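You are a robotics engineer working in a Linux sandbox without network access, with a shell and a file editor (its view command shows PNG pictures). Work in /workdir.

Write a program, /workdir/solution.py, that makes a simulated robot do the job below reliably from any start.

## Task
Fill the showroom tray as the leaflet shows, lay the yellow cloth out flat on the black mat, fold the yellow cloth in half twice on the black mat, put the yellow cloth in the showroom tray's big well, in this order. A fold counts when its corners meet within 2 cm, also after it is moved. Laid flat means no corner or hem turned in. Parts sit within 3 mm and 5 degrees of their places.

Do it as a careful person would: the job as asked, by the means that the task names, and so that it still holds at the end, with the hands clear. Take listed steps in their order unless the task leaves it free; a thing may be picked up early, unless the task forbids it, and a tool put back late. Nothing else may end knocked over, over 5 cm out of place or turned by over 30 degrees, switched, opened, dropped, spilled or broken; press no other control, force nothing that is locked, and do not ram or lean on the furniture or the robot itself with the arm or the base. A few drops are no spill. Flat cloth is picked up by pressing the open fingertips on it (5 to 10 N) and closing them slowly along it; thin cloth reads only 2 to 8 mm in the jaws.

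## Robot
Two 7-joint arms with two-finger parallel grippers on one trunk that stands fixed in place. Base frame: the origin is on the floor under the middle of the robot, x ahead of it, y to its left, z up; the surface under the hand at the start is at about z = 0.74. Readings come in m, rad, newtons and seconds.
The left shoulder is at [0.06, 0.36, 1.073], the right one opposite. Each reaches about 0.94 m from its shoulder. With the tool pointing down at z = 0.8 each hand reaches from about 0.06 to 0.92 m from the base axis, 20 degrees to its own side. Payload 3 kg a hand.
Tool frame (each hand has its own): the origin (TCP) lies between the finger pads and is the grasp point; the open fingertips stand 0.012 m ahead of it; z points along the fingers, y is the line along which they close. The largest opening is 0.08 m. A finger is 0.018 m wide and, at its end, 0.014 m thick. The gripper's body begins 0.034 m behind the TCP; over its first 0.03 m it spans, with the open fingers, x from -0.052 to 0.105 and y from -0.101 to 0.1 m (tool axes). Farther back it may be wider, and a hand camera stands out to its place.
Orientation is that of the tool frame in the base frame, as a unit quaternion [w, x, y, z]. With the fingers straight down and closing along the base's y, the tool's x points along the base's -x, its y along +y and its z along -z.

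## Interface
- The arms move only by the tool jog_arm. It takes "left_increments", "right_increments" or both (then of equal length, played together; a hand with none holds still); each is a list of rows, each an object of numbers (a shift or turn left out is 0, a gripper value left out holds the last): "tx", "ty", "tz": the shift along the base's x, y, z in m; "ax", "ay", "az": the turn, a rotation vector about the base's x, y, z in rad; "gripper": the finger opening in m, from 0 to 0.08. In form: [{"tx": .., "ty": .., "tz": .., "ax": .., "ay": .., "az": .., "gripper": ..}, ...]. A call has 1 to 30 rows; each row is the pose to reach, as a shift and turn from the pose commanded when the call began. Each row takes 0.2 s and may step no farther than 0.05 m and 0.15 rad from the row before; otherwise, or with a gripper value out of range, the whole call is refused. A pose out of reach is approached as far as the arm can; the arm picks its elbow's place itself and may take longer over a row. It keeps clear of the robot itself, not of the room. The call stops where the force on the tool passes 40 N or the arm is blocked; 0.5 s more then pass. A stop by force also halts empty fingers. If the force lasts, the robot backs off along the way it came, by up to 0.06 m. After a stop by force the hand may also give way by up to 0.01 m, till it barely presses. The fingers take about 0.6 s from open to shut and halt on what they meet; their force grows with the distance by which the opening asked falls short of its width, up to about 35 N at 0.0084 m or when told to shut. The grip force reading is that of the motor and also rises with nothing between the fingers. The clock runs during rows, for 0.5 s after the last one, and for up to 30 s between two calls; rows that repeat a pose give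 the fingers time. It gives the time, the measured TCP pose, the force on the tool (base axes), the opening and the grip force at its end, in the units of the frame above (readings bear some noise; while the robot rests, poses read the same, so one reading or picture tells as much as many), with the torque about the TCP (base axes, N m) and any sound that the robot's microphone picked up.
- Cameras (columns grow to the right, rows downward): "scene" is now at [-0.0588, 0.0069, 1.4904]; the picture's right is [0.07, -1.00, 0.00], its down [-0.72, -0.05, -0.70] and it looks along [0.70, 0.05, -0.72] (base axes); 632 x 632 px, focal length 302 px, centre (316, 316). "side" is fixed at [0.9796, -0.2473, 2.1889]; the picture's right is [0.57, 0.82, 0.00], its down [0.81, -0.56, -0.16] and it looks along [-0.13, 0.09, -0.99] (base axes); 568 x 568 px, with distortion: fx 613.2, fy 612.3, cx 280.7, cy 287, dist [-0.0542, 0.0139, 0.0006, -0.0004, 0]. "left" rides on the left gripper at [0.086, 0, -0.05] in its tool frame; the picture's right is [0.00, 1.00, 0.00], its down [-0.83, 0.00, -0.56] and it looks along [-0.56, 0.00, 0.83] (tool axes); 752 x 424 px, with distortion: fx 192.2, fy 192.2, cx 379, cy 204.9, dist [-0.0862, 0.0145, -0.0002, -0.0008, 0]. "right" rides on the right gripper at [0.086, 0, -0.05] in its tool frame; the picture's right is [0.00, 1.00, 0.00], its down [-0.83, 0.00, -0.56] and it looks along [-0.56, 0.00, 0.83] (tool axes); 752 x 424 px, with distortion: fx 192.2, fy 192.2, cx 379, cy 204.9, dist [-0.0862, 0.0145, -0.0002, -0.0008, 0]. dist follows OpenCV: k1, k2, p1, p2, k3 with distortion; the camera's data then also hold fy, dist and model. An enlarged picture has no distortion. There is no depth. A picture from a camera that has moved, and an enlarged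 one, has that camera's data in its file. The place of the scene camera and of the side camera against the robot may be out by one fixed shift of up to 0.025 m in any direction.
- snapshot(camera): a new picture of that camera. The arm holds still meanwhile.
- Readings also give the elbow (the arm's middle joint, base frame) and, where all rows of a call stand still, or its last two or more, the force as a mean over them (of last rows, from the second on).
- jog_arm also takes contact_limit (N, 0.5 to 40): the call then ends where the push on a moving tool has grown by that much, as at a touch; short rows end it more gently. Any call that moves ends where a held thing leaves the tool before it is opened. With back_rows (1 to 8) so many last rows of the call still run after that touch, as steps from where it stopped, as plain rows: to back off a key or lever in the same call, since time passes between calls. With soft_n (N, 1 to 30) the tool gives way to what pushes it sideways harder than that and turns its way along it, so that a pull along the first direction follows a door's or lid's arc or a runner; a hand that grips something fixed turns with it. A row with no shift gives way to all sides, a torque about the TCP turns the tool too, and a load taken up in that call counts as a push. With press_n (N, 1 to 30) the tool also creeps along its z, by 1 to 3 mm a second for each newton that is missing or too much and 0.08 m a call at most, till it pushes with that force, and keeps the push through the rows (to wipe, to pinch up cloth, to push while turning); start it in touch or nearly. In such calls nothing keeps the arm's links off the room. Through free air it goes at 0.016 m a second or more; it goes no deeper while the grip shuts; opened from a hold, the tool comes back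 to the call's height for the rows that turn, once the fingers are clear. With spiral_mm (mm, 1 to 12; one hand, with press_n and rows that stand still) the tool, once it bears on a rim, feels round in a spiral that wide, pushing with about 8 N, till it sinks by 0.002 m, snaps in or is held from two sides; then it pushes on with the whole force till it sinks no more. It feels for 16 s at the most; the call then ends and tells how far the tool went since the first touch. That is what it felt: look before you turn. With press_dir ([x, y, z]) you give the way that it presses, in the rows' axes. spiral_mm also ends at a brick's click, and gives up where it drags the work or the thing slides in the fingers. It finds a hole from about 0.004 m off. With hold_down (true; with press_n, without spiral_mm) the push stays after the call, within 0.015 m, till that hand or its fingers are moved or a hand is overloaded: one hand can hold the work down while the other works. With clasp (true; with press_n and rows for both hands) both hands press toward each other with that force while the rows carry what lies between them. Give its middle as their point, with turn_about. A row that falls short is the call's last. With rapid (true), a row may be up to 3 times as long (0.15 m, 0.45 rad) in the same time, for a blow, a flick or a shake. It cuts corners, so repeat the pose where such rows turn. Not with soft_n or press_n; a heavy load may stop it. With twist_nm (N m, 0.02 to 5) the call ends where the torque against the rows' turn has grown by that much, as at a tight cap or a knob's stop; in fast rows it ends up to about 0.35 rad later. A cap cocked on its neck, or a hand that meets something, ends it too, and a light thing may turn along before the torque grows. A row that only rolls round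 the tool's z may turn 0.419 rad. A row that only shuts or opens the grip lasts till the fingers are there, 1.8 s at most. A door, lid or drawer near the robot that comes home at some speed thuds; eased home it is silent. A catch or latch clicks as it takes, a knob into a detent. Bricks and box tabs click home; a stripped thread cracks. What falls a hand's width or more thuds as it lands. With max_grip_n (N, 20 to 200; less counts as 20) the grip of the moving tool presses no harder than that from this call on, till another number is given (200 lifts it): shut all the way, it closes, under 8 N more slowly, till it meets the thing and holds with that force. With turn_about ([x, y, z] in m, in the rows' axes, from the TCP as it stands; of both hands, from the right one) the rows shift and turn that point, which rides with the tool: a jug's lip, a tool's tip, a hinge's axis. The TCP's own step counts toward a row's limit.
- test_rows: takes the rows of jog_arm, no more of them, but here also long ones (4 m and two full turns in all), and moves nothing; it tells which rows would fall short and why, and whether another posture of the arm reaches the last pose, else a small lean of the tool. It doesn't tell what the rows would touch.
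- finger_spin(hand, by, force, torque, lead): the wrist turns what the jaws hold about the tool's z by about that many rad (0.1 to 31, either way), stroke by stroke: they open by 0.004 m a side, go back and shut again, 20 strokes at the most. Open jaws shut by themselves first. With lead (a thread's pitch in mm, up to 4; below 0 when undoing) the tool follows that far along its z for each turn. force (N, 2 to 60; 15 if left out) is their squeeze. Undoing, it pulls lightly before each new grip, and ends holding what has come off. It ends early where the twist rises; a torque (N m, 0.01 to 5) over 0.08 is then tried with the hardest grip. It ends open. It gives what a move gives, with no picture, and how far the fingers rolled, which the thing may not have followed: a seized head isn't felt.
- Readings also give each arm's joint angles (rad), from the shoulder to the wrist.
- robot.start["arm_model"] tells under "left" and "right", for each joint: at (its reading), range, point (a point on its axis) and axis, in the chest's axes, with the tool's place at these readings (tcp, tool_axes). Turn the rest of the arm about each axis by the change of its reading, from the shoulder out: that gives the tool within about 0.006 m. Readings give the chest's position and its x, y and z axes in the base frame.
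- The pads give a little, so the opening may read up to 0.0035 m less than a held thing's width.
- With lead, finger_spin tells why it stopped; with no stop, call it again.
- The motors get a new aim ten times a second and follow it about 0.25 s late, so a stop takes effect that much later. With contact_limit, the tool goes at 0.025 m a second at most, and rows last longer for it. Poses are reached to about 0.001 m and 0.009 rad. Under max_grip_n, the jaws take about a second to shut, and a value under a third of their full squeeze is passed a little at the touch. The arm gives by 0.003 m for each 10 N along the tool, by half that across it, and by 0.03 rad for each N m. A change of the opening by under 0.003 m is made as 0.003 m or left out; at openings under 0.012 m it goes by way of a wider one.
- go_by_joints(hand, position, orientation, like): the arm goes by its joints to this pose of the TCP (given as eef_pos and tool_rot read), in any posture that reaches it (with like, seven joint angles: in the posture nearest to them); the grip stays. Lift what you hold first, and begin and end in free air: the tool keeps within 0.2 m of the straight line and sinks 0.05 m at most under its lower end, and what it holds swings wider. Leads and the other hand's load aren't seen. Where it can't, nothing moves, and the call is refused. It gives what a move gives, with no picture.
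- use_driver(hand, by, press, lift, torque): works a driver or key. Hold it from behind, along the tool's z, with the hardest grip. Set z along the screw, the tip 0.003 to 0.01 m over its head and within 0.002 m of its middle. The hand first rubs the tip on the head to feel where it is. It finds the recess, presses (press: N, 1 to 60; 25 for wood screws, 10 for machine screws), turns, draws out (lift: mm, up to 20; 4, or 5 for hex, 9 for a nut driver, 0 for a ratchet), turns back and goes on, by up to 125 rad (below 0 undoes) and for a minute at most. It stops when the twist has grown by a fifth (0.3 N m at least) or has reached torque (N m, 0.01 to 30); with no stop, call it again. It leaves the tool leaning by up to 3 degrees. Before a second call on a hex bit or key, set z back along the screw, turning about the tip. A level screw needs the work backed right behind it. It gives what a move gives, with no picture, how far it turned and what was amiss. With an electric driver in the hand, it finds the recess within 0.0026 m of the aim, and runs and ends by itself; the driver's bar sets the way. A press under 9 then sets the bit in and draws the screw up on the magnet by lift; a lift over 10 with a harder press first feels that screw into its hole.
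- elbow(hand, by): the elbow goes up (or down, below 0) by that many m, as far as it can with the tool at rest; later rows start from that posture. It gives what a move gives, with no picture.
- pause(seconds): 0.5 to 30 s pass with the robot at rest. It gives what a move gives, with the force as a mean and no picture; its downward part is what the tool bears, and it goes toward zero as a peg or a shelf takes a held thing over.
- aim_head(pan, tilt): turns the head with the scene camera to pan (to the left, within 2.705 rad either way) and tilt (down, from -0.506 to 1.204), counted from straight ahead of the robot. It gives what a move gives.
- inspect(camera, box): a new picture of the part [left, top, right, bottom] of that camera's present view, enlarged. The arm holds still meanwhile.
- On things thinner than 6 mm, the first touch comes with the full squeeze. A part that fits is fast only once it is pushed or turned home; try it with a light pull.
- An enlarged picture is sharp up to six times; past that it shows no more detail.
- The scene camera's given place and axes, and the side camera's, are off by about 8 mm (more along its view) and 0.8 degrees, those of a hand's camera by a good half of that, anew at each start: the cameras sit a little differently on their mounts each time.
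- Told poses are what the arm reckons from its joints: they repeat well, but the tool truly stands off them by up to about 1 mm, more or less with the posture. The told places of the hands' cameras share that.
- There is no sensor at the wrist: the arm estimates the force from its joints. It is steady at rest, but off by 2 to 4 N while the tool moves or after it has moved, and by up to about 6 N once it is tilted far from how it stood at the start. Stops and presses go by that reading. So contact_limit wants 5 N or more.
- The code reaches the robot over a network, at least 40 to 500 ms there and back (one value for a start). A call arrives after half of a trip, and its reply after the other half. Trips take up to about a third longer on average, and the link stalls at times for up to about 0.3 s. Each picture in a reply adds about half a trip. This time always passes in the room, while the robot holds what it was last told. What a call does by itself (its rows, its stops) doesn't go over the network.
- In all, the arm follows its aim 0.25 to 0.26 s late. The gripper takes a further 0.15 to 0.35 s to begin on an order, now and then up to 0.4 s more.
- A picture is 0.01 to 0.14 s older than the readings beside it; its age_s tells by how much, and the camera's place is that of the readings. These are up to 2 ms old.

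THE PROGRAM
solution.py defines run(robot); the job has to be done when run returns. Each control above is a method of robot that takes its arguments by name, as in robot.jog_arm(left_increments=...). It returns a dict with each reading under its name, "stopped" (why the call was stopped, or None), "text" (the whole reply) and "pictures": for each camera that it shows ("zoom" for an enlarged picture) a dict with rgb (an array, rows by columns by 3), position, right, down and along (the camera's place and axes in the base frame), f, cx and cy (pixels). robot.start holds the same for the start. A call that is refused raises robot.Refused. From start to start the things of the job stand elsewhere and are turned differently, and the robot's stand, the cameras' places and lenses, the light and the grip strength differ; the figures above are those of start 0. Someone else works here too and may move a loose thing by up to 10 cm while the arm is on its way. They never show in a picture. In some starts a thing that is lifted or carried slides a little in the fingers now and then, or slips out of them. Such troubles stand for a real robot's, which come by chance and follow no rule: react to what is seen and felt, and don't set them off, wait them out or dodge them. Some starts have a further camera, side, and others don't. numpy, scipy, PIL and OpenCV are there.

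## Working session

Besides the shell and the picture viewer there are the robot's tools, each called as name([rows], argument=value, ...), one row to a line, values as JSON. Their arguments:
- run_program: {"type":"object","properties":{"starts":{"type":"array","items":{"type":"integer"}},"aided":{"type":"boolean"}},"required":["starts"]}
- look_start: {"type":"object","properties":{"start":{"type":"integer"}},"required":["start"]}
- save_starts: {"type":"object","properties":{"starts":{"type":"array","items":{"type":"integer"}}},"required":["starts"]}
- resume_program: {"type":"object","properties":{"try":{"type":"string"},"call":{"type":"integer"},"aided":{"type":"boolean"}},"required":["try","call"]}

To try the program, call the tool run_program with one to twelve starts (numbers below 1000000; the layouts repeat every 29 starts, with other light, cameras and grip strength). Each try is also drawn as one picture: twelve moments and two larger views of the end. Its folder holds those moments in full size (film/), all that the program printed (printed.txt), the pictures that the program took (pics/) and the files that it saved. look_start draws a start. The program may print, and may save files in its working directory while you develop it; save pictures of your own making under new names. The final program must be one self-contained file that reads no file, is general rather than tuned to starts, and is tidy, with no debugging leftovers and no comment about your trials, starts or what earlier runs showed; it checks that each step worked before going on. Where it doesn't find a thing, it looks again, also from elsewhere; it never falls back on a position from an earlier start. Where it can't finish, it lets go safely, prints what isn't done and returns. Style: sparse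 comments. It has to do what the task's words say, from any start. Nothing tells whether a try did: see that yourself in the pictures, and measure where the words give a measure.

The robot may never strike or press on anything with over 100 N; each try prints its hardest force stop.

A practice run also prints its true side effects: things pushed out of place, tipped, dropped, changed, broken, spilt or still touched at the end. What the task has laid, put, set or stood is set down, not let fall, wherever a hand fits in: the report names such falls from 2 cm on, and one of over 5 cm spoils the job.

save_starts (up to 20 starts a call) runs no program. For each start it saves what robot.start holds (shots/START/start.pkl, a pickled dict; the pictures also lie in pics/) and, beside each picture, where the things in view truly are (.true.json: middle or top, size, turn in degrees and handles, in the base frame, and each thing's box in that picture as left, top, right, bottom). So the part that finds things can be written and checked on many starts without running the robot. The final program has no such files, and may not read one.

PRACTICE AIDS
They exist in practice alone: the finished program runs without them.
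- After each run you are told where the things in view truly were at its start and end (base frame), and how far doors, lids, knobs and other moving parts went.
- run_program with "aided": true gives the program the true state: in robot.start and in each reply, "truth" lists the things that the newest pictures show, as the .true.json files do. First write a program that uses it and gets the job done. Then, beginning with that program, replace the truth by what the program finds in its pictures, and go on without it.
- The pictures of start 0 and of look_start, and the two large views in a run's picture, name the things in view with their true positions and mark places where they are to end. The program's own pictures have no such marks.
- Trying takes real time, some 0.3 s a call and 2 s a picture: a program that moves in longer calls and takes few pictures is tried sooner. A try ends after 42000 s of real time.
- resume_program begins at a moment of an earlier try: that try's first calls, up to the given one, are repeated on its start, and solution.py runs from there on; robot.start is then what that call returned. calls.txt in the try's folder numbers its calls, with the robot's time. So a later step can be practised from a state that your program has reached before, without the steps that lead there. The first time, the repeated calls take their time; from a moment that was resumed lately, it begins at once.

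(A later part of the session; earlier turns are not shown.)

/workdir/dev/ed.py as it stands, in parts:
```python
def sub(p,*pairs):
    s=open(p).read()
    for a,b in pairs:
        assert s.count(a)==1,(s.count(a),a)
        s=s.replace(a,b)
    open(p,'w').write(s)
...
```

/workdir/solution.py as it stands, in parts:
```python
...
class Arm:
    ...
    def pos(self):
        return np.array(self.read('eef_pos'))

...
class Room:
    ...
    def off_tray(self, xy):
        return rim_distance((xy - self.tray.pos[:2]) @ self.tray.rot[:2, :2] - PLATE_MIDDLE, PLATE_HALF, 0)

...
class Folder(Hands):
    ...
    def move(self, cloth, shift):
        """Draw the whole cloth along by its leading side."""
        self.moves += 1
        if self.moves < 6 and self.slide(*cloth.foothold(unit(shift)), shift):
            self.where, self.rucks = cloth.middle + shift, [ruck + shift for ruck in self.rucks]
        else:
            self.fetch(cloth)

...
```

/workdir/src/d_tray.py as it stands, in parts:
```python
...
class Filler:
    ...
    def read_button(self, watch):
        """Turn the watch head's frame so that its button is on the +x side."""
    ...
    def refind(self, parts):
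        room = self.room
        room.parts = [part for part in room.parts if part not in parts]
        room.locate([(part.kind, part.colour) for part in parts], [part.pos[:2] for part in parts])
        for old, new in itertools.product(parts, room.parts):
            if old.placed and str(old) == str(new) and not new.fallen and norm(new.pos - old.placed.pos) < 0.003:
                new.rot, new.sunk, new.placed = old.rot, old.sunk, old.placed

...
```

```bash
cd /workdir && cat src/d_tray.py | head -520
```

```text
# ---------------------------------------------------------------- filling the tray

PITCHES = np.array([0, 0.2, 0.35, 0.5, 0.65, 0.8])
IN_HAND = np.array([0.003, 0.0003, 0.003, 0.005, 0.01, 0.005])
PIVOTED = np.array([0.008, 0.0003, 0.008, 0.005, 0.2, 0.005])


def turns_of(kind):
    return np.arange(24) * math.pi / 12 if kind.round else np.arange(4) * math.pi / 2


def span(kind, turn):
    """Width between the jaws when the hand is turned by this against the thing."""
    core = kind.half[:2] - kind.radius
    return 0.019 if kind is BOTTLE else round(2 * (kind.radius + core @ np.abs(along(turn))[::-1]), 4)


def hold_poses(arm, kind, pos, yaw):
    """Hand poses for an upright thing, by turn and pitch; low things are held clear of the pockets' rims."""
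    turn, pitch = np.meshgrid(turns_of(kind), PITCHES, indexing='ij')
    if kind.tall:
        ahead, rise = 0 * pitch, kind.half[2] - (0.012 if kind is PACK else 0.007) + 0 * pitch
    else:
        ahead = 0.006 * pitch * np.cos(pitch) - TIP * np.sin(pitch)
        rise = kind.rim + 0.0008 - kind.half[2] + 0.009 * np.sin(pitch) + TIP * np.cos(pitch)
    yaw = yaw + turn
    return arm.unwrap(np.stack([pos[0] + ahead * np.cos(yaw), pos[1] + ahead * np.sin(yaw), pos[2] + rise,
                                yaw, pitch, 0 * yaw], -1))


def mismatch(part, goal):
    """Distance and turn of a part against its place."""
    period = {PACK: math.pi, WATCH: 2 * math.pi}.get(part.kind, 1e-9)
    return norm(part.pos - goal.pos), abs(wrap(part.yaw - goal.yaw, period))


def next_feeler(tries):
    """Where the pocket most likely is, given these (offset, height) misses; close to it a part sinks into the chamfer."""
    if not tries:
        return np.zeros(2)
    spots = 0.001 * lattice(np.arange(-5, 5.1, 0.5), np.arange(-4, 4.1, 0.5))
    offsets, heights = map(np.array, zip(*tries))
    off = np.abs(spots[:, None] - offsets).max(-1)
    rims = heights + np.clip(0.0024 - off, 0, 0.0018)
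    rims -= rims.sum(1, keepdims=True) / (len(tries) + 1)
    cost = ((spots / [0.002, 0.0016]) ** 2).sum(1) + np.minimum((rims / 0.0006) ** 2, 5).sum(1) + 8 * (off < 0.0009).sum(1)
    return spots[np.argmin(cost)]


def failures(failed, arm, poses):
    """How often this arm has already failed at about these poses."""
    return sum(np.linalg.norm((poses - pose) * [1, 1, 1, 0.03, 0.03, 0], axis=-1) < 0.012
               for other, pose in failed if other is arm)


class Holds:
    """The ways in which a hand may hold a part at one place: their merits, and the loose parts in their way."""

    def __init__(self, room, arm, part, place, skew, margin, failed):
        self.arm, self.part, self.place, self.skew = arm, part, place, skew
        self.poses = poses = hold_poses(arm, part.kind, place.pos, place.yaw + skew)
        self.openings = np.array([span(part.kind, turn + skew) + margin for turn in turns_of(part.kind)])
        gaps = {}
        for opening in set(self.openings):
            rows = self.openings == opening
            for owner, gap in room.gaps(arm, poses[rows], opening, [p for p in room.parts if p is not part]).items():
                gaps.setdefault(owner, np.zeros(poses.shape[:2]))[rows] = gap.reshape(-1, len(PITCHES))
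        slack = np.minimum(arm.slack(poses), arm.slack(raised(poses, 0.09)))
        slack[np.linalg.norm(poses[..., :2] - room.berth(room.rig.other(arm))[:2], axis=-1) < 0.26] = -1
        blocked = np.array([gap <= 0.002 for gap in gaps.values()])
        loose = np.array([owner is not None and not owner.placed for owner in gaps])
        nearest = np.where(blocked, 0.008, list(gaps.values())).min(0, initial=0.008)
        merit = nearest + 0.3 * np.minimum(slack, 0.03) - 0.006 * PITCHES
        merit -= 0.4 * failures(failed, arm, poses) + 1.5 * (arm.bend(poses) < 0.1)
        self.merit = np.where((slack > 0.004) & ~blocked[~loose].any(0), merit, -np.inf)
        self.owners, self.blocked = [owner for owner, free in zip(gaps, loose) if free], np.moveaxis(blocked[loose], 0, -1)

    def ways(self, put=None):
        """The best hold for each set of blockers, best first; with put, holds that serve at both places."""
        merit, blocked = self.merit[:, None], self.blocked[:, None]
        if put:
            index = np.arange(len(merit))
            alike = (index[:, None] - index) % {PACK: 2, WATCH: 4}.get(self.part.kind, 1) == 0
            swing = np.abs(self.poses[:, None, :, 3] - put.poses[..., 3])
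            merit = np.where(alike[..., None], merit + put.merit - 0.001 * swing, -np.inf)
            blocked = blocked | put.blocked
        merit, ways = merit - blocked.sum(-1), {}
        for i, j, p in zip(*np.unravel_index(np.argsort(-merit, axis=None)[:np.isfinite(merit).sum()], merit.shape)):
            crowd = tuple(itertools.compress(self.owners, blocked[i, j, p]))
            if crowd not in ways:
                hands = [(self.arm, holds.poses[k, p], holds.openings[k]) for holds, k in ((self, i), (put, j)) if holds]
                width = span(self.part.kind, turns_of(self.part.kind)[i])
                ways[crowd] = Move(merit[i, j, p], crowd, hands, self.arm, self.part, width, self.skew, put and put.place)
            if not crowd:
                break
        return list(ways.values())

    def free(self, put=None):
        return next((move for move in self.ways(put) if not move.crowd), None)


Move = collections.namedtuple('Move', 'merit crowd hands arm part width skew goal')


class Filler:
    def __init__(self, room):
        self.room, self.rig = room, room.rig
        tray = room.tray

        def place(kind, colour, xy):
            return Thing(kind, colour, tray.world(at(xy, kind.half[2])), tray.yaw - math.pi / 2)

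        self.steps = [[place(CHARGER, 'blue', ring) for ring in RINGS[:4]],
                      [place(WATCH, colour, POCKETS[colour]) for colour in ORDER],
                      [place(PACK, colour, SLOTS[colour]) for colour in ORDER],
                      [place(BOTTLE, 'sky', RINGS[4])]]
        self.yard = cv2.convexHull(np.array([part.pos[:2] for part in room.parts], np.float32))
        self.failed, self.vacated, self.checked = [], [], None

    # -- planning

    def final(self, place):
        return any(place in step for step in self.steps)

    def holds(self, arm, part, place=None, skew=0):
        return Holds(self.room, arm, part, place or part, skew, 0.006 if self.final(place) else 0.011, self.failed)

    def grips(self, part):
        """The holds of both hands; askew to the part's sides only where no square one reaches it."""
        for size in (0, 0.2, 0.4, 0.6) * (not part.fallen):
            found = [self.holds(arm, part, skew=skew) for arm in self.rig.arms[::-1] for skew in {size, -size}]
            found = [holds for holds in found if np.isfinite(holds.merit).any()]
            if found or part.kind.round:
                return found
        return []

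    def spots(self, part):
        """Free places, the best first: the big well for tall parts, else roomy ones on the table."""
        room, height = self.room, part.kind.half[2]
        low, high = self.yard.min((0, 1)), self.yard.max((0, 1))
        spots = [at(xy, room.table + height) for xy in
                 itertools.product(np.arange(low[0], high[0], 0.02), np.arange(low[1], high[1], 0.02))
                 if cv2.pointPolygonTest(self.yard, tuple(map(float, xy)), True) > 0.01 and room.off_mat(xy) > 0.005]
        spots += list(room.tray.world(lattice((-0.055, 0), (-0.055, 0, 0.055), [height])))
        others = [other for other in room.parts if other is not part]

        def merit(spot):
            far = [(norm((other.pos - spot)[:2]), other) for other in others]
            if min(d for d, _ in far) < 0.048 or norm((spot - part.pos)[:2]) < 0.005:
                return -1
            clash = [d for d, other in far if not other.placed and other.kind.tall != part.kind.tall]
            return min(clash + [0.14]) + 0.3 * min(0.08, *(d for d, _ in far)) - 0.03 * norm(spot - part.pos) + \
                0.2 * (part.kind.tall and self.in_well(spot))

        def visits(spot):
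            return sum(name == str(part) and norm((pos - spot)[:2]) < 0.03 for name, pos in self.vacated)

        return sorted((spot for spot in spots if merit(spot) > 0), key=lambda spot: visits(spot) - merit(spot))

    def in_well(self, pos):
        return np.abs((pos - self.room.tray.pos) @ self.room.tray.rot)[:2].max() < 0.085

    def aside(self, part, put=None, spared=()):
        """A move to a free spot, clear of the spared hand poses, from which the right hand gets the part (to put)."""
        right = self.rig.right
        yaws = [0.0] if part.kind.round else np.arange(0, math.pi * (1 + (part.kind is WATCH)), math.pi / 6)
        for take in self.grips(part):
            moves, tried = [], set()
            for rank, spot in enumerate(self.spots(part) if take.free() else []):
                for place in (Thing(part.kind, part.colour, spot, yaw) for yaw in yaws):
                    if any(self.room.gaps(hand, pose, opening, [place])[place][0] < 0.006
                           for hand, pose, opening in spared):
                        continue
                    move = take.free(self.holds(take.arm, part, place, take.skew))
                    then = move and next(iter(self.holds(right, part, place).ways(put)), None)
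                    if then and not (put and then.crowd):
                        moves.append(move._replace(merit=move.merit + max(then.merit, -0.01) - 0.0002 * rank))
                        tried.add(rank)
                if len(tried) >= (1 if self.in_well(spot) else 5):
                    break
            if moves:
                return max(moves, key=lambda move: move.merit)
        return None

    def clear(self, move, spared=(), depth=0):
        """A move that takes away one of the parts that block this one."""
        spared = [*spared, *move.hands]
        found = next(filter(None, (self.aside(blocker, spared=spared) for blocker in move.crowd)), None)
        if found or depth > 1:
            return found
        ways = [way for blocker in move.crowd for take in self.grips(blocker) for way in take.ways()
                if way.crowd and move.part not in way.crowd]
        ways = sorted(ways, key=lambda way: -way.merit)[:3]
        return next(filter(None, (self.clear(way, spared, depth + 1) for way in ways)), None)

    def crosswise(self, part):
        """Hand poses and widths for a fallen part, with the jaws across it and first near its top."""
        kind, top = part.kind, part.rot[:, 2]
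        sides = [(unit(np.cross(UP, top)), span(kind, 0))] if kind.round else \
            [(part.rot[:, k], 2 * kind.half[k]) for k in np.argsort(np.abs(part.rot[2, :2])) if abs(part.rot[2, k]) < 0.75]
        for end, (side, width), rise, pitch, sign in itertools.product(
                (1, 0, -1), sides, (0, 0.006, 0.011), (0, -0.25, -0.35, 0.3, 0.55), (1, -1)):
            ahead = unit(np.cross(UP, sign * side))
            rot = np.c_[ahead, sign * side, np.cross(ahead, sign * side)]
            grip = part.pos + end * top * (kind.half[2] - 0.01) - rise * rot[:, 2]
            grip[2] = max(grip[2], self.room.floor(grip[:2]) + 0.017)
            yield np.r_[grip, tool_angles(rot @ rot_vec([0, pitch, 0]), 0)], width

    def righting(self, move, tips, spots):
        """The move, ended at a free spot where the part stands (tip 0) or lies with its top toward the shoulder."""
        room, part, (arm, start, opening) = self.room, move.part, move.hands[0]
        rot, others = tool_rot(start[3:]), [other for other in room.parts if other is not part]
        ahead, _, down = part.rot[:, 2] @ rot
        for tip, spot, turn in itertools.product(tips, spots, (0, 0.5, -0.3, 0.75, 1.0, 2.0, 3.0)):
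            pitch = wrap(math.atan2(ahead, -down) + tip)
            if not -0.4 < pitch < (0.8 if tip else 1.4) or pitch > 0.8 and not 0 < turn <= 1 or \
                    tip and (turn > 1 or self.in_well(spot) or any(norm(other.pos - spot) < 0.075 for other in others)):
                continue
            angles = arm.azimuth(spot) + arm.side * turn + math.pi * (tip < 0), pitch, 0
            swing = tool_rot(angles) @ rot.T
            goal = Thing(part.kind, part.colour, spot).rest(swing @ part.rot, room.floor(spot[:2]))
            end = arm.unwrap(np.r_[goal.pos + swing @ (start[:3] - part.pos), angles])
            if arm.slack(end) > 0.03 and not failures(self.failed, arm, end) and room.gap(arm, end, opening, others)[0] > 0.003:
                ended = move._replace(hands=[move.hands[0], (arm, end, opening)], goal=goal)
                if self.carriage(ended, start):
                    return ended
        return None

    def raising(self, part):
        """A move that stands a fallen part up; else one that lays it handier, or clears the way to it."""
        room, moves = self.room, []
        others, spots = [other for other in room.parts if other is not part], self.spots(part)
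        for (pose, width), arm in itertools.product(self.crosswise(part), self.rig.arms[::-1]):
            start, opening = arm.unwrap(pose), width + 0.011 + 0.02 * abs(pose[5])
            if min(arm.slack([start, raised(start, 0.09)])) > 0.004 and failures(self.failed, arm, start) < 2:
                gaps = room.gaps(arm, start, opening, others)
                crowd = tuple(other for other in others if gaps[other][0] < 0.002)
                moves += [Move(0, crowd, [(arm, start, opening)], arm, part, width, 0, None)] * bool(gaps[None][0] > 0.001)
        lowest, highest = (0.01, 1) if part.kind.tall else (0.008, 0.0125)
        high = [move for move in moves if lowest < (move.hands[0][1][:3] - part.pos) @ part.rot[:, 2] < highest]
        tries = [(move, [0]) for move in high] + [(move, [-QUARTER, QUARTER]) for move in moves if part.kind.tall]
        found = next(filter(None, (self.righting(move, tips, spots) for move, tips in tries if not move.crowd)), None)
        blocked = {move.crowd: move for move in moves[::-1] if move.crowd}
        return found or next(filter(None, (self.clear(blocked[crowd]) for crowd in sorted(blocked, key=len))), None)

    def plan(self, goals):
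        right, options = self.rig.right, []
        for part in self.room.parts:
            goal = next((goal for goal in goals if (goal.kind, goal.colour) == (part.kind, part.colour)), None)
            if goal and not part.placed and not part.fallen and (part.button_known or part.kind is not WATCH):
                put = self.holds(right, part, goal)
                options += [(way.merit, way, None) for way in self.holds(right, part).ways(put)]
                options += [(way.merit - 1.1 - 0.3 * (way.arm is not right), way, put) for take in self.grips(part)
                            for way in take.ways()]
                options += [(way.merit - 3, way, None) for way in put.ways() if way.crowd]
        for _, way, put in sorted(options, key=lambda option: -option[0])[:25]:
            move = self.clear(way) if way.crowd else self.aside(way.part, put) if put else way
            if move:
                return move
        moves = (self.aside(part) for part in self.room.parts
                 if part.kind.tall and not part.placed and not self.in_well(part.pos))
        return next((move for move in moves if move and self.in_well(move.goal.pos)), None)

    # -- looking

    def close_view(self, arm, part):
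        return arm.camera.zoom(part.world(cube([0, 0, 0], part.kind.half + 0.012)))

    def read_button(self, watch):
        """Turn the watch head's frame so that its button is on the +x side."""
        room, arm = self.room, self.rig.right
        room.park(self.rig.left)
        sights = sorted(((side, swing) for side in (0, math.pi) for swing in (0, 0.5, -0.5)),
                        key=lambda s: abs(s[1]) + 0.5 * math.cos(watch.yaw + sum(s) - arm.azimuth(watch.pos)))
        for side, swing in sights:
            eye = watch.pos + at(0.15 * along(watch.yaw + side + swing), 0.17)
            line = np.linspace(watch.pos, eye, 40)[:20]
            if any(box_gap((line - part.pos) @ part.rot, -part.kind.half, part.kind.half).min() < 0.01
                   for part in room.parts if part.kind.tall):
                continue
            if not room.aim(arm, watch.pos, [eye]):
                continue
            view, seen = self.close_view(arm, watch), copy.copy(watch)
            others = [part for part in room.parts if part is not watch]
            fit([seen], [view], others, reaches=(0.005, 0.003, 0.002, 0.001, 0.001))
            if seen.support < 0.4:
                return False
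            side = button_side(view, seen, others)
            if side:
                watch.rot, watch.button_known = seen.rot @ rot_z(math.pi * (side < 0)), True
                return True
        return True

    def strays(self, arm):
        """The loose parts that the hand's camera should show, but that are no longer where they were."""
        room, view, gone = self.room, arm.camera.snap(), []
        for part in room.parts:
            others = [other for other in room.parts if other is not part]
            pixels = view.project(part.world(part.kind.skin))
            if part.placed or norm(part.pos - view.eye) > 0.3 or not view.sees(pixels, 5).all() or \
                    sample(hidden_mask(view, part, others), pixels).mean() > 0.25:
                continue
            for close in (False, True):
                seen = copy.copy(part)
                fit([seen], [self.close_view(arm, part) if close else view], others, reaches=(0.004, 0.002, 0.001))
                if seen.support > 0.2 and norm(seen.pos - part.pos) < 0.006:
                    break
            else:
                gone.append(part)
        return gone

    def refind(self, parts):
        room = self.room
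        room.parts = [part for part in room.parts if part not in parts]
        room.locate([(part.kind, part.colour) for part in parts], [part.pos[:2] for part in parts])
        for old, new in itertools.product(parts, room.parts):
            if old.placed and str(old) == str(new) and not new.fallen and norm(new.pos - old.placed.pos) < 0.003:
                new.rot, new.sunk, new.placed = old.rot, old.sunk, old.placed

    # -- moving

    def carriage(self, move, start):
        """The lowest free way for the part, held at this pose, to its goal."""
        room, part, load = self.room, move.part, copy.copy(move.part)
        rot = tool_rot(start[3:])
        load.pos, load.rot = (part.pos - start[:3] - 0.007 * part.kind.tall * UP) @ rot, rot.T @ part.rot
        _, end, opening = move.hands[1]
        heights = room.table + end[2] - room.floor(move.goal.pos[:2]) + np.array([0.02, 0.028, 0.037, 0.044, 0.055, 0.075, 0.1])
        others = [other for other in room.parts if other is not part]
        return room.route(move.arm, start, end, heights[heights > start[2] + 0.003], opening, others, load)

    def take(self, move):
        """Grip the part; tell the way to its goal if that worked."""
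        room, arm, part = self.room, move.arm, move.part
        _, pose, opening = move.hands[0]
        way = self.carriage(move, pose)
        if not way or not room.travel(arm, level(pose, room.table + 0.105), opening):
            note('no way', bool(way))
            self.failed += [(arm, pose), (arm, move.hands[1][1])][:2 - bool(way)]
            return None
        gone = [] if self.checked is part else self.strays(arm)
        before, others = copy.copy(part), [other for other in room.parts if other is not part]
        fit([part], [self.close_view(arm, part)], others, reaches=(0.006, 0.004, 0.002, 0.001, 0.001))
        self.checked = part if gone else None
        if part.support < 0.35 or gone:
            note('gone', *gone, part.support)
            self.refind(set(gone) | ({part} if part.support < 0.35 else set()))
            return None
        turn = part.rot @ before.rot.T
        if norm(part.pos - before.pos) > 0.003 or abs(heading(turn[:, 0])) > 0.1:
            note('moved', part.pos - before.pos)
            return None
        pose = np.r_[part.pos + turn @ (pose[:3] - before.pos), pose[3] + heading(turn[:, 0]), pose[4:]]
        if arm.go(level(pose, arm.pos[2] - 0.004), pose, speed=0.05, contact_limit=8):
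            arm.grip(0.0, rows=1, max_grip_n=25)
            if move.width - 0.005 < arm.width < opening - 0.008:
                return [level(pose, way[0][2]), *way[1:]]
            note('bad grip', arm.width)
        self.let_go(arm, opening)
        self.failed.append((arm, pose))
        self.refind([part])
        return None

    def drag(self, part):
        """Draw a lying part that no hold reaches into the open, under the fingertips; tell whether a hand got to it."""
        room, others = self.room, [other for other in self.room.parts if other is not part]
        shift = 0.04 * unit((room.tray.pos[:2] if self.in_well(part.pos) else self.yard.mean((0, 1))) - part.pos[:2])
        top = at(part.pos, 2 * part.pos[2] - part.lowest + 0.005)
        for arm in self.rig.arms[::-1]:
            angles = lattice(arm.azimuth(top) + SIXTHS, (0, 0.3, 0.6, 0.75), [0])
            poses = arm.unwrap(np.c_[top - TIP * tool_rot(angles)[..., 2], angles])
            spare = np.min([np.minimum(arm.slack(some), room.gap(arm, some, 0.003, others))
                            for some in (poses, moved(poses, shift), raised(poses, 0.09))], axis=0)
            pose = poses[np.argmax(np.minimum(spare, 0.01) - 0.005 * angles[:, 1])]
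            room.park(self.rig.other(arm))
            if spare.max() > 0.003 and room.travel(arm, raised(pose, 0.09), 0.003):
                note('drag', part, pose, shift)
                if arm.go(pose, speed=0.05, contact_limit=8):
                    arm.go(*[pose] * 8, moved(pose, shift), speed=0.02, press_n=7, press_dir=[0, 0, -1])
                self.let_go(arm, 0.003)
                self.refind([part])
                return True
        return False

    def let_go(self, arm, opening):
        arm.grip(opening, rows=3)
        for _ in range(3):
            if arm.go(raised(arm.pose, 0.02), level(arm.pose, max(self.room.table + 0.115, arm.pos[2] + 0.03)), speed=0.12):
                break

    def look_in_hand(self, arm, part):
        """See how the held part has slid or swung between the fingers."""
        view, seen = self.close_view(arm, part), copy.copy(part)
        fit([seen], [view], play=IN_HAND, frame=arm.rot, reaches=(0.008, 0.006, 0.004, 0.002, 0.001, 0.001))
        if part.kind.tall and seen.support < 0.55:
            guesses = []
            for swing, slide in itertools.product((0, 0.3, -0.3, 0.6, -0.6, 0.9, -0.9, 1.2, -1.2), (0.011, 0)):
                guess, turn = copy.copy(part), rot_vec(swing * arm.rot[:, 1])
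                guess.pos, guess.rot = arm.pos + turn @ (part.pos - arm.pos) + slide * arm.rot[:, 2], turn @ part.rot
                guesses.append(guess)
            swung = best_fit(guesses, [view], (), PIVOTED, arm.rot)
            if swung.support > seen.support + 0.1:
                seen, part.rot = swung, swung.rot
        note('in hand', part, seen, arm)
        slide, sight = (seen.pos - part.pos) * (seen.support > 0.35), (part.pos - view.eye) / norm((part.pos - view.eye)[:2])
        # One view tells little about how far off a small part is.
        slide -= sight * np.clip(slide[:2] @ sight[:2], -0.002, 0.002) * (not part.kind.tall)
        part.pos = part.pos + slide * ramp(np.array([norm(slide[:2])] * 2 + [abs(slide[2])]), 0.0012, 0.0025)

    def lower(self, arm, part, goal):
        """Bring the held part down into its place; tell whether it went in, feeling about if it meets a rim."""
        pose, before, tries = arm.pose, arm.pos, []
        foot = part.pos + (goal.rot[:, 2] - part.rot[:, 2]) * part.kind.half[2] * self.final(goal)
        offset = (foot - arm.pos) @ arm.rot * [1, 0, 1]
        while len(tries) < 12:
            feeler = next_feeler(tries)
            pose[:3] = goal.pos - tool_rot(pose[3:]) @ offset + rot_z(pose[3]) @ at(feeler, 0)
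            above = raised(pose, part.kind.rim + 0.003)
            if tries:
                arm.go(level(arm.pose, max(arm.pos[2] + 0.002, above[2])), speed=0.03)
            if arm.go(level(pose, max(arm.pos[2] - 0.003, above[2])), above, speed=0.05, contact_limit=8):
                arm.go(pose, speed=0.012, contact_limit=6)
            note('lowered', part, arm.pos - pose[:3], feeler * 1000)
            height = arm.pos[2] - pose[2]
            if arm.lost or height < 0.55 * part.kind.rim or not self.final(goal):
                return True
            tries.append((feeler + ((arm.pos - pose[:3]) @ rot_z(pose[3]))[:2], height - part.kind.rim))
            if len(tries) > 1 and min(excess for _, excess in tries) > 0.005:
                break
        part.pos = part.pos + arm.pos - before
        return False

    def carry(self, arm, part, way):
        """Take the held part along this way; tell whether it got there."""
        width, offset, turn = arm.width, (part.pos - arm.pos) @ arm.rot, arm.rot.T @ part.rot
        arrived = arm.go(way[0], speed=0.05) and arm.go(*way[1:], speed=0.06 if part.kind.tall else 0.11)
        part.pos, part.rot, part.sunk = arm.pos + arm.rot @ offset, arm.rot @ turn, 0.0
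        if not arrived and not arm.lost and arm.width > width - 0.005:
            arm.go(raised(arm.pose, self.room.table + part.kind.half[2] - part.pos[2]), speed=0.03, contact_limit=7)
        return arrived and arm.width > width - 0.005

    def follow_tray(self, measured=None):
        riders = [part for part in self.room.parts if part is not measured and self.room.off_tray(part.pos[:2]) < 0]
        self.room.follow_tray(riders + [goal for step in self.steps for goal in step])

    def make(self, move):
        room, arm, part, goal = self.room, move.arm, move.part, move.goal
        way = self.take(move)
        if not way:
            return
        origin, opening, place = copy.copy(part), max(arm.width + 0.008, move.hands[1][2]), goal
        part.placed = False
        self.vacated.append((str(part), origin.pos))
        for _ in range(4):
            if not self.carry(arm, part, way):
                note('carry failed', part, arm.width, self.rig.last['stopped'])
                self.failed += [(arm, move.hands[1][1])] * (not arm.lost)
                self.let_go(arm, move.hands[0][2])
                self.refind([part])
                return
            self.look_in_hand(arm, part)
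            held = move._replace(hands=[(arm, arm.pose, opening)])
            rescue = part.rot[:, 2] @ place.rot[:, 2] < 0.99 and self.righting(held, [0, -QUARTER, QUARTER], self.spots(part))
            if rescue:
                note('move', rescue)
                place, way = rescue.goal, self.carriage(rescue, arm.pose)
                continue
            if self.lower(arm, part, place):
                break
            place, way = origin, way[::-1]
        self.let_go(arm, opening)
        part.pos, part.rot = place.pos.copy(), place.rot @ rot_z(move.skew / 2)
        if 0.8 < part.rot[2, 2] < 0.999:
            part.rest(rot_z(part.yaw), room.floor(part.pos[:2]))
        part.sunk = (room.tray.pos[2] + part.kind.rim + 0.001) * self.final(place)
        fit([part], [self.close_view(arm, part)], room.parts, reaches=(0.006, 0.005, 0.003, 0.002, 0.001, 0.001))
        note('set down', part, place, mismatch(part, place))
        play = 0.0027 + 0.0018 * part.kind.tall
        if self.final(goal) and (place is not goal or mismatch(part, goal)[0] > 0.8 * play):
            self.follow_tray(part)
        off, turned = mismatch(part, goal)
        if part.support < 0.3:
            self.refind([part])
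        elif self.final(goal) and off < play and turned < 0.075:
            part.placed = goal

    def unseated(self):
        """The placed parts that a look from above no longer shows in their places."""
        room, gone = self.room, []
        self.follow_tray()
        views = [view for spot in ((0.17, -0.04), (0, -0.12))
                 for view in room.look_down(self.rig.right, room.tray.world(at(spot, 0))[:2], 0.14, 0.26 * UP)]
        for part in room.parts:
            seen = copy.copy(part)
            fit([seen], views, [other for other in room.parts if other is not part], reaches=(0.004, 0.002, 0.001))
            note('check', seen, part.placed)
            if seen.support < 0.15 or mismatch(seen, part.placed)[0] > 0.004 + 0.002 * part.kind.tall:
                gone.append(part)
        return gone

    def next_move(self, goals):
        due = [part for part in self.room.parts if part.kind is goals[0].kind and not part.placed]
        watches = [part for part in due if part.kind is WATCH and not part.fallen]
        move = next(filter(None, (self.raising(part) for part in self.room.parts if part.fallen)), None)
        if not move and not any(watch.button_known for watch in watches):
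            lost = [watch for watch in watches if not self.read_button(watch)]
            if lost:
                return self.refind(lost)
        move = move or self.plan(goals) or next(filter(None, map(self.aside, watches)), None)
        if not move and not any(self.drag(part) for part in due if part.fallen or not part.kind.tall):
            raise Trouble(f'no way to get at the {goals[0]}')
        return move

    def fill(self):
        for _ in range(60):
            filled = [part.placed for part in self.room.parts]
            goals = next(filter(None, ([goal for goal in step if goal not in filled] for step in self.steps)), None)
            if not goals:
```

```bash
cd /workdir && python3 - <<'E'
import sys; sys.path.insert(0,'dev')
from ed import sub
sub('src/d_tray.py',
("""                break
            place, way = origin, way[::-1]
""","""                break
            self.failed.append((arm, move.hands[1][1]))
            place, way = origin, way[::-1]
"""),
("""        if not move and not any(watch.button_known for watch in watches):
            lost = [watch for watch in watches if not self.read_button(watch)]
            if lost:
                return self.refind(lost)
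""","""        unread = [watch for watch in watches if not move and not watch.button_known]
        if unread != watches:
            unread = [watch for watch in unread if self.room.off_tray(watch.pos[:2]) < 0]
        lost = [watch for watch in unread if not self.read_button(watch)]
        if lost:
            return self.refind(lost)
"""))
E
python3 dev/final.py && python3 dev/lint.py && python3 -c "import solution; print('ok')" && wc -l solution.py && cp solution.py dev/solution_129.py && rm -rf dev/src_129 && cp -r src dev/src_129 && diff dev/solution_128.py solution.py
```

```text
2429 lines
173         self.rig.note(reply)
189         self.note(robot.start)
194     def note(self, reply):
204         return self.note(self.robot.jog_arm(**{f'{a.name}_increments': r for a, r in rows.items()}, **options))
207         self.note(self.robot.pause(seconds=seconds))
213                 self.note(self.robot.elbow(hand=arm.name, by=0.25))
2427         print(f"Not done: {'; '.join(left)} ({trouble})")
2428 lines; longest 139
ok
2428 solution.py
344c344
< COLOURS = {'red': (0, 11, 0.2, 0.5), 'orange': (25, 12, 0.2, 0.55), 'yellow': (51, 15, 0.14, 0.42),
---
> COLOURS = {'red': (0, 11, 0.2, 0.5), 'orange': (25, 12, 0.2, 0.55), 'yellow': (53, 17, 0.14, 0.42),
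739c739
<                 thing = leaning
---
>                 thing = leaning if leaning.fallen else leaning.rest(rot_z(leaning.yaw), floor(leaning.pos[:2]))
1593a1594
>             self.failed.append((arm, move.hands[1][1]))
1596a1598,1599
>         if 0.8 < part.rot[2, 2] < 0.999:
>             part.rest(rot_z(part.yaw), room.floor(part.pos[:2]))
1625,1628c1628,1633
<         if not move and not any(watch.button_known for watch in watches):
<             lost = [watch for watch in watches if not self.read_button(watch)]
<             if lost:
<                 return self.refind(lost)
---
>         unread = [watch for watch in watches if not move and not watch.button_known]
>         if unread != watches:
>             unread = [watch for watch in unread if self.room.off_tray(watch.pos[:2]) < 0]
>         lost = [watch for watch in unread if not self.read_button(watch)]
>         if lost:
>             return self.refind(lost)
1749d1753
<     yellow = sample(tint(view, 'yellow'), pixels) > 0.5
1752,1753c1756,1761
<     areas = ndimage.label(ndimage.binary_opening(yellow & (slope < 0.012 + 2.5 * np.median(slope[inside])), iterations=3))[0]
<     top = grid[areas == 1 + np.bincount(areas[inside].ravel(), minlength=2)[1:].argmax()]
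---
>     marks = ndimage.label(slope > 0.012 + 2.5 * np.median(slope[inside]), np.ones((3, 3)))[0]
>     smooth = (marks == 0) | (np.bincount(marks.ravel())[marks] < 25)
>     # A faint hem shows as a broken line, so the area spreads through wide openings only.
>     areas = ndimage.label(ndimage.distance_transform_edt(smooth) > 10)[0]
>     core = areas == 1 + np.bincount(areas[inside].ravel(), minlength=2)[1:].argmax()
>     top = grid[ndimage.binary_dilation(core, iterations=18, mask=ndimage.binary_opening(smooth, iterations=3))]
```

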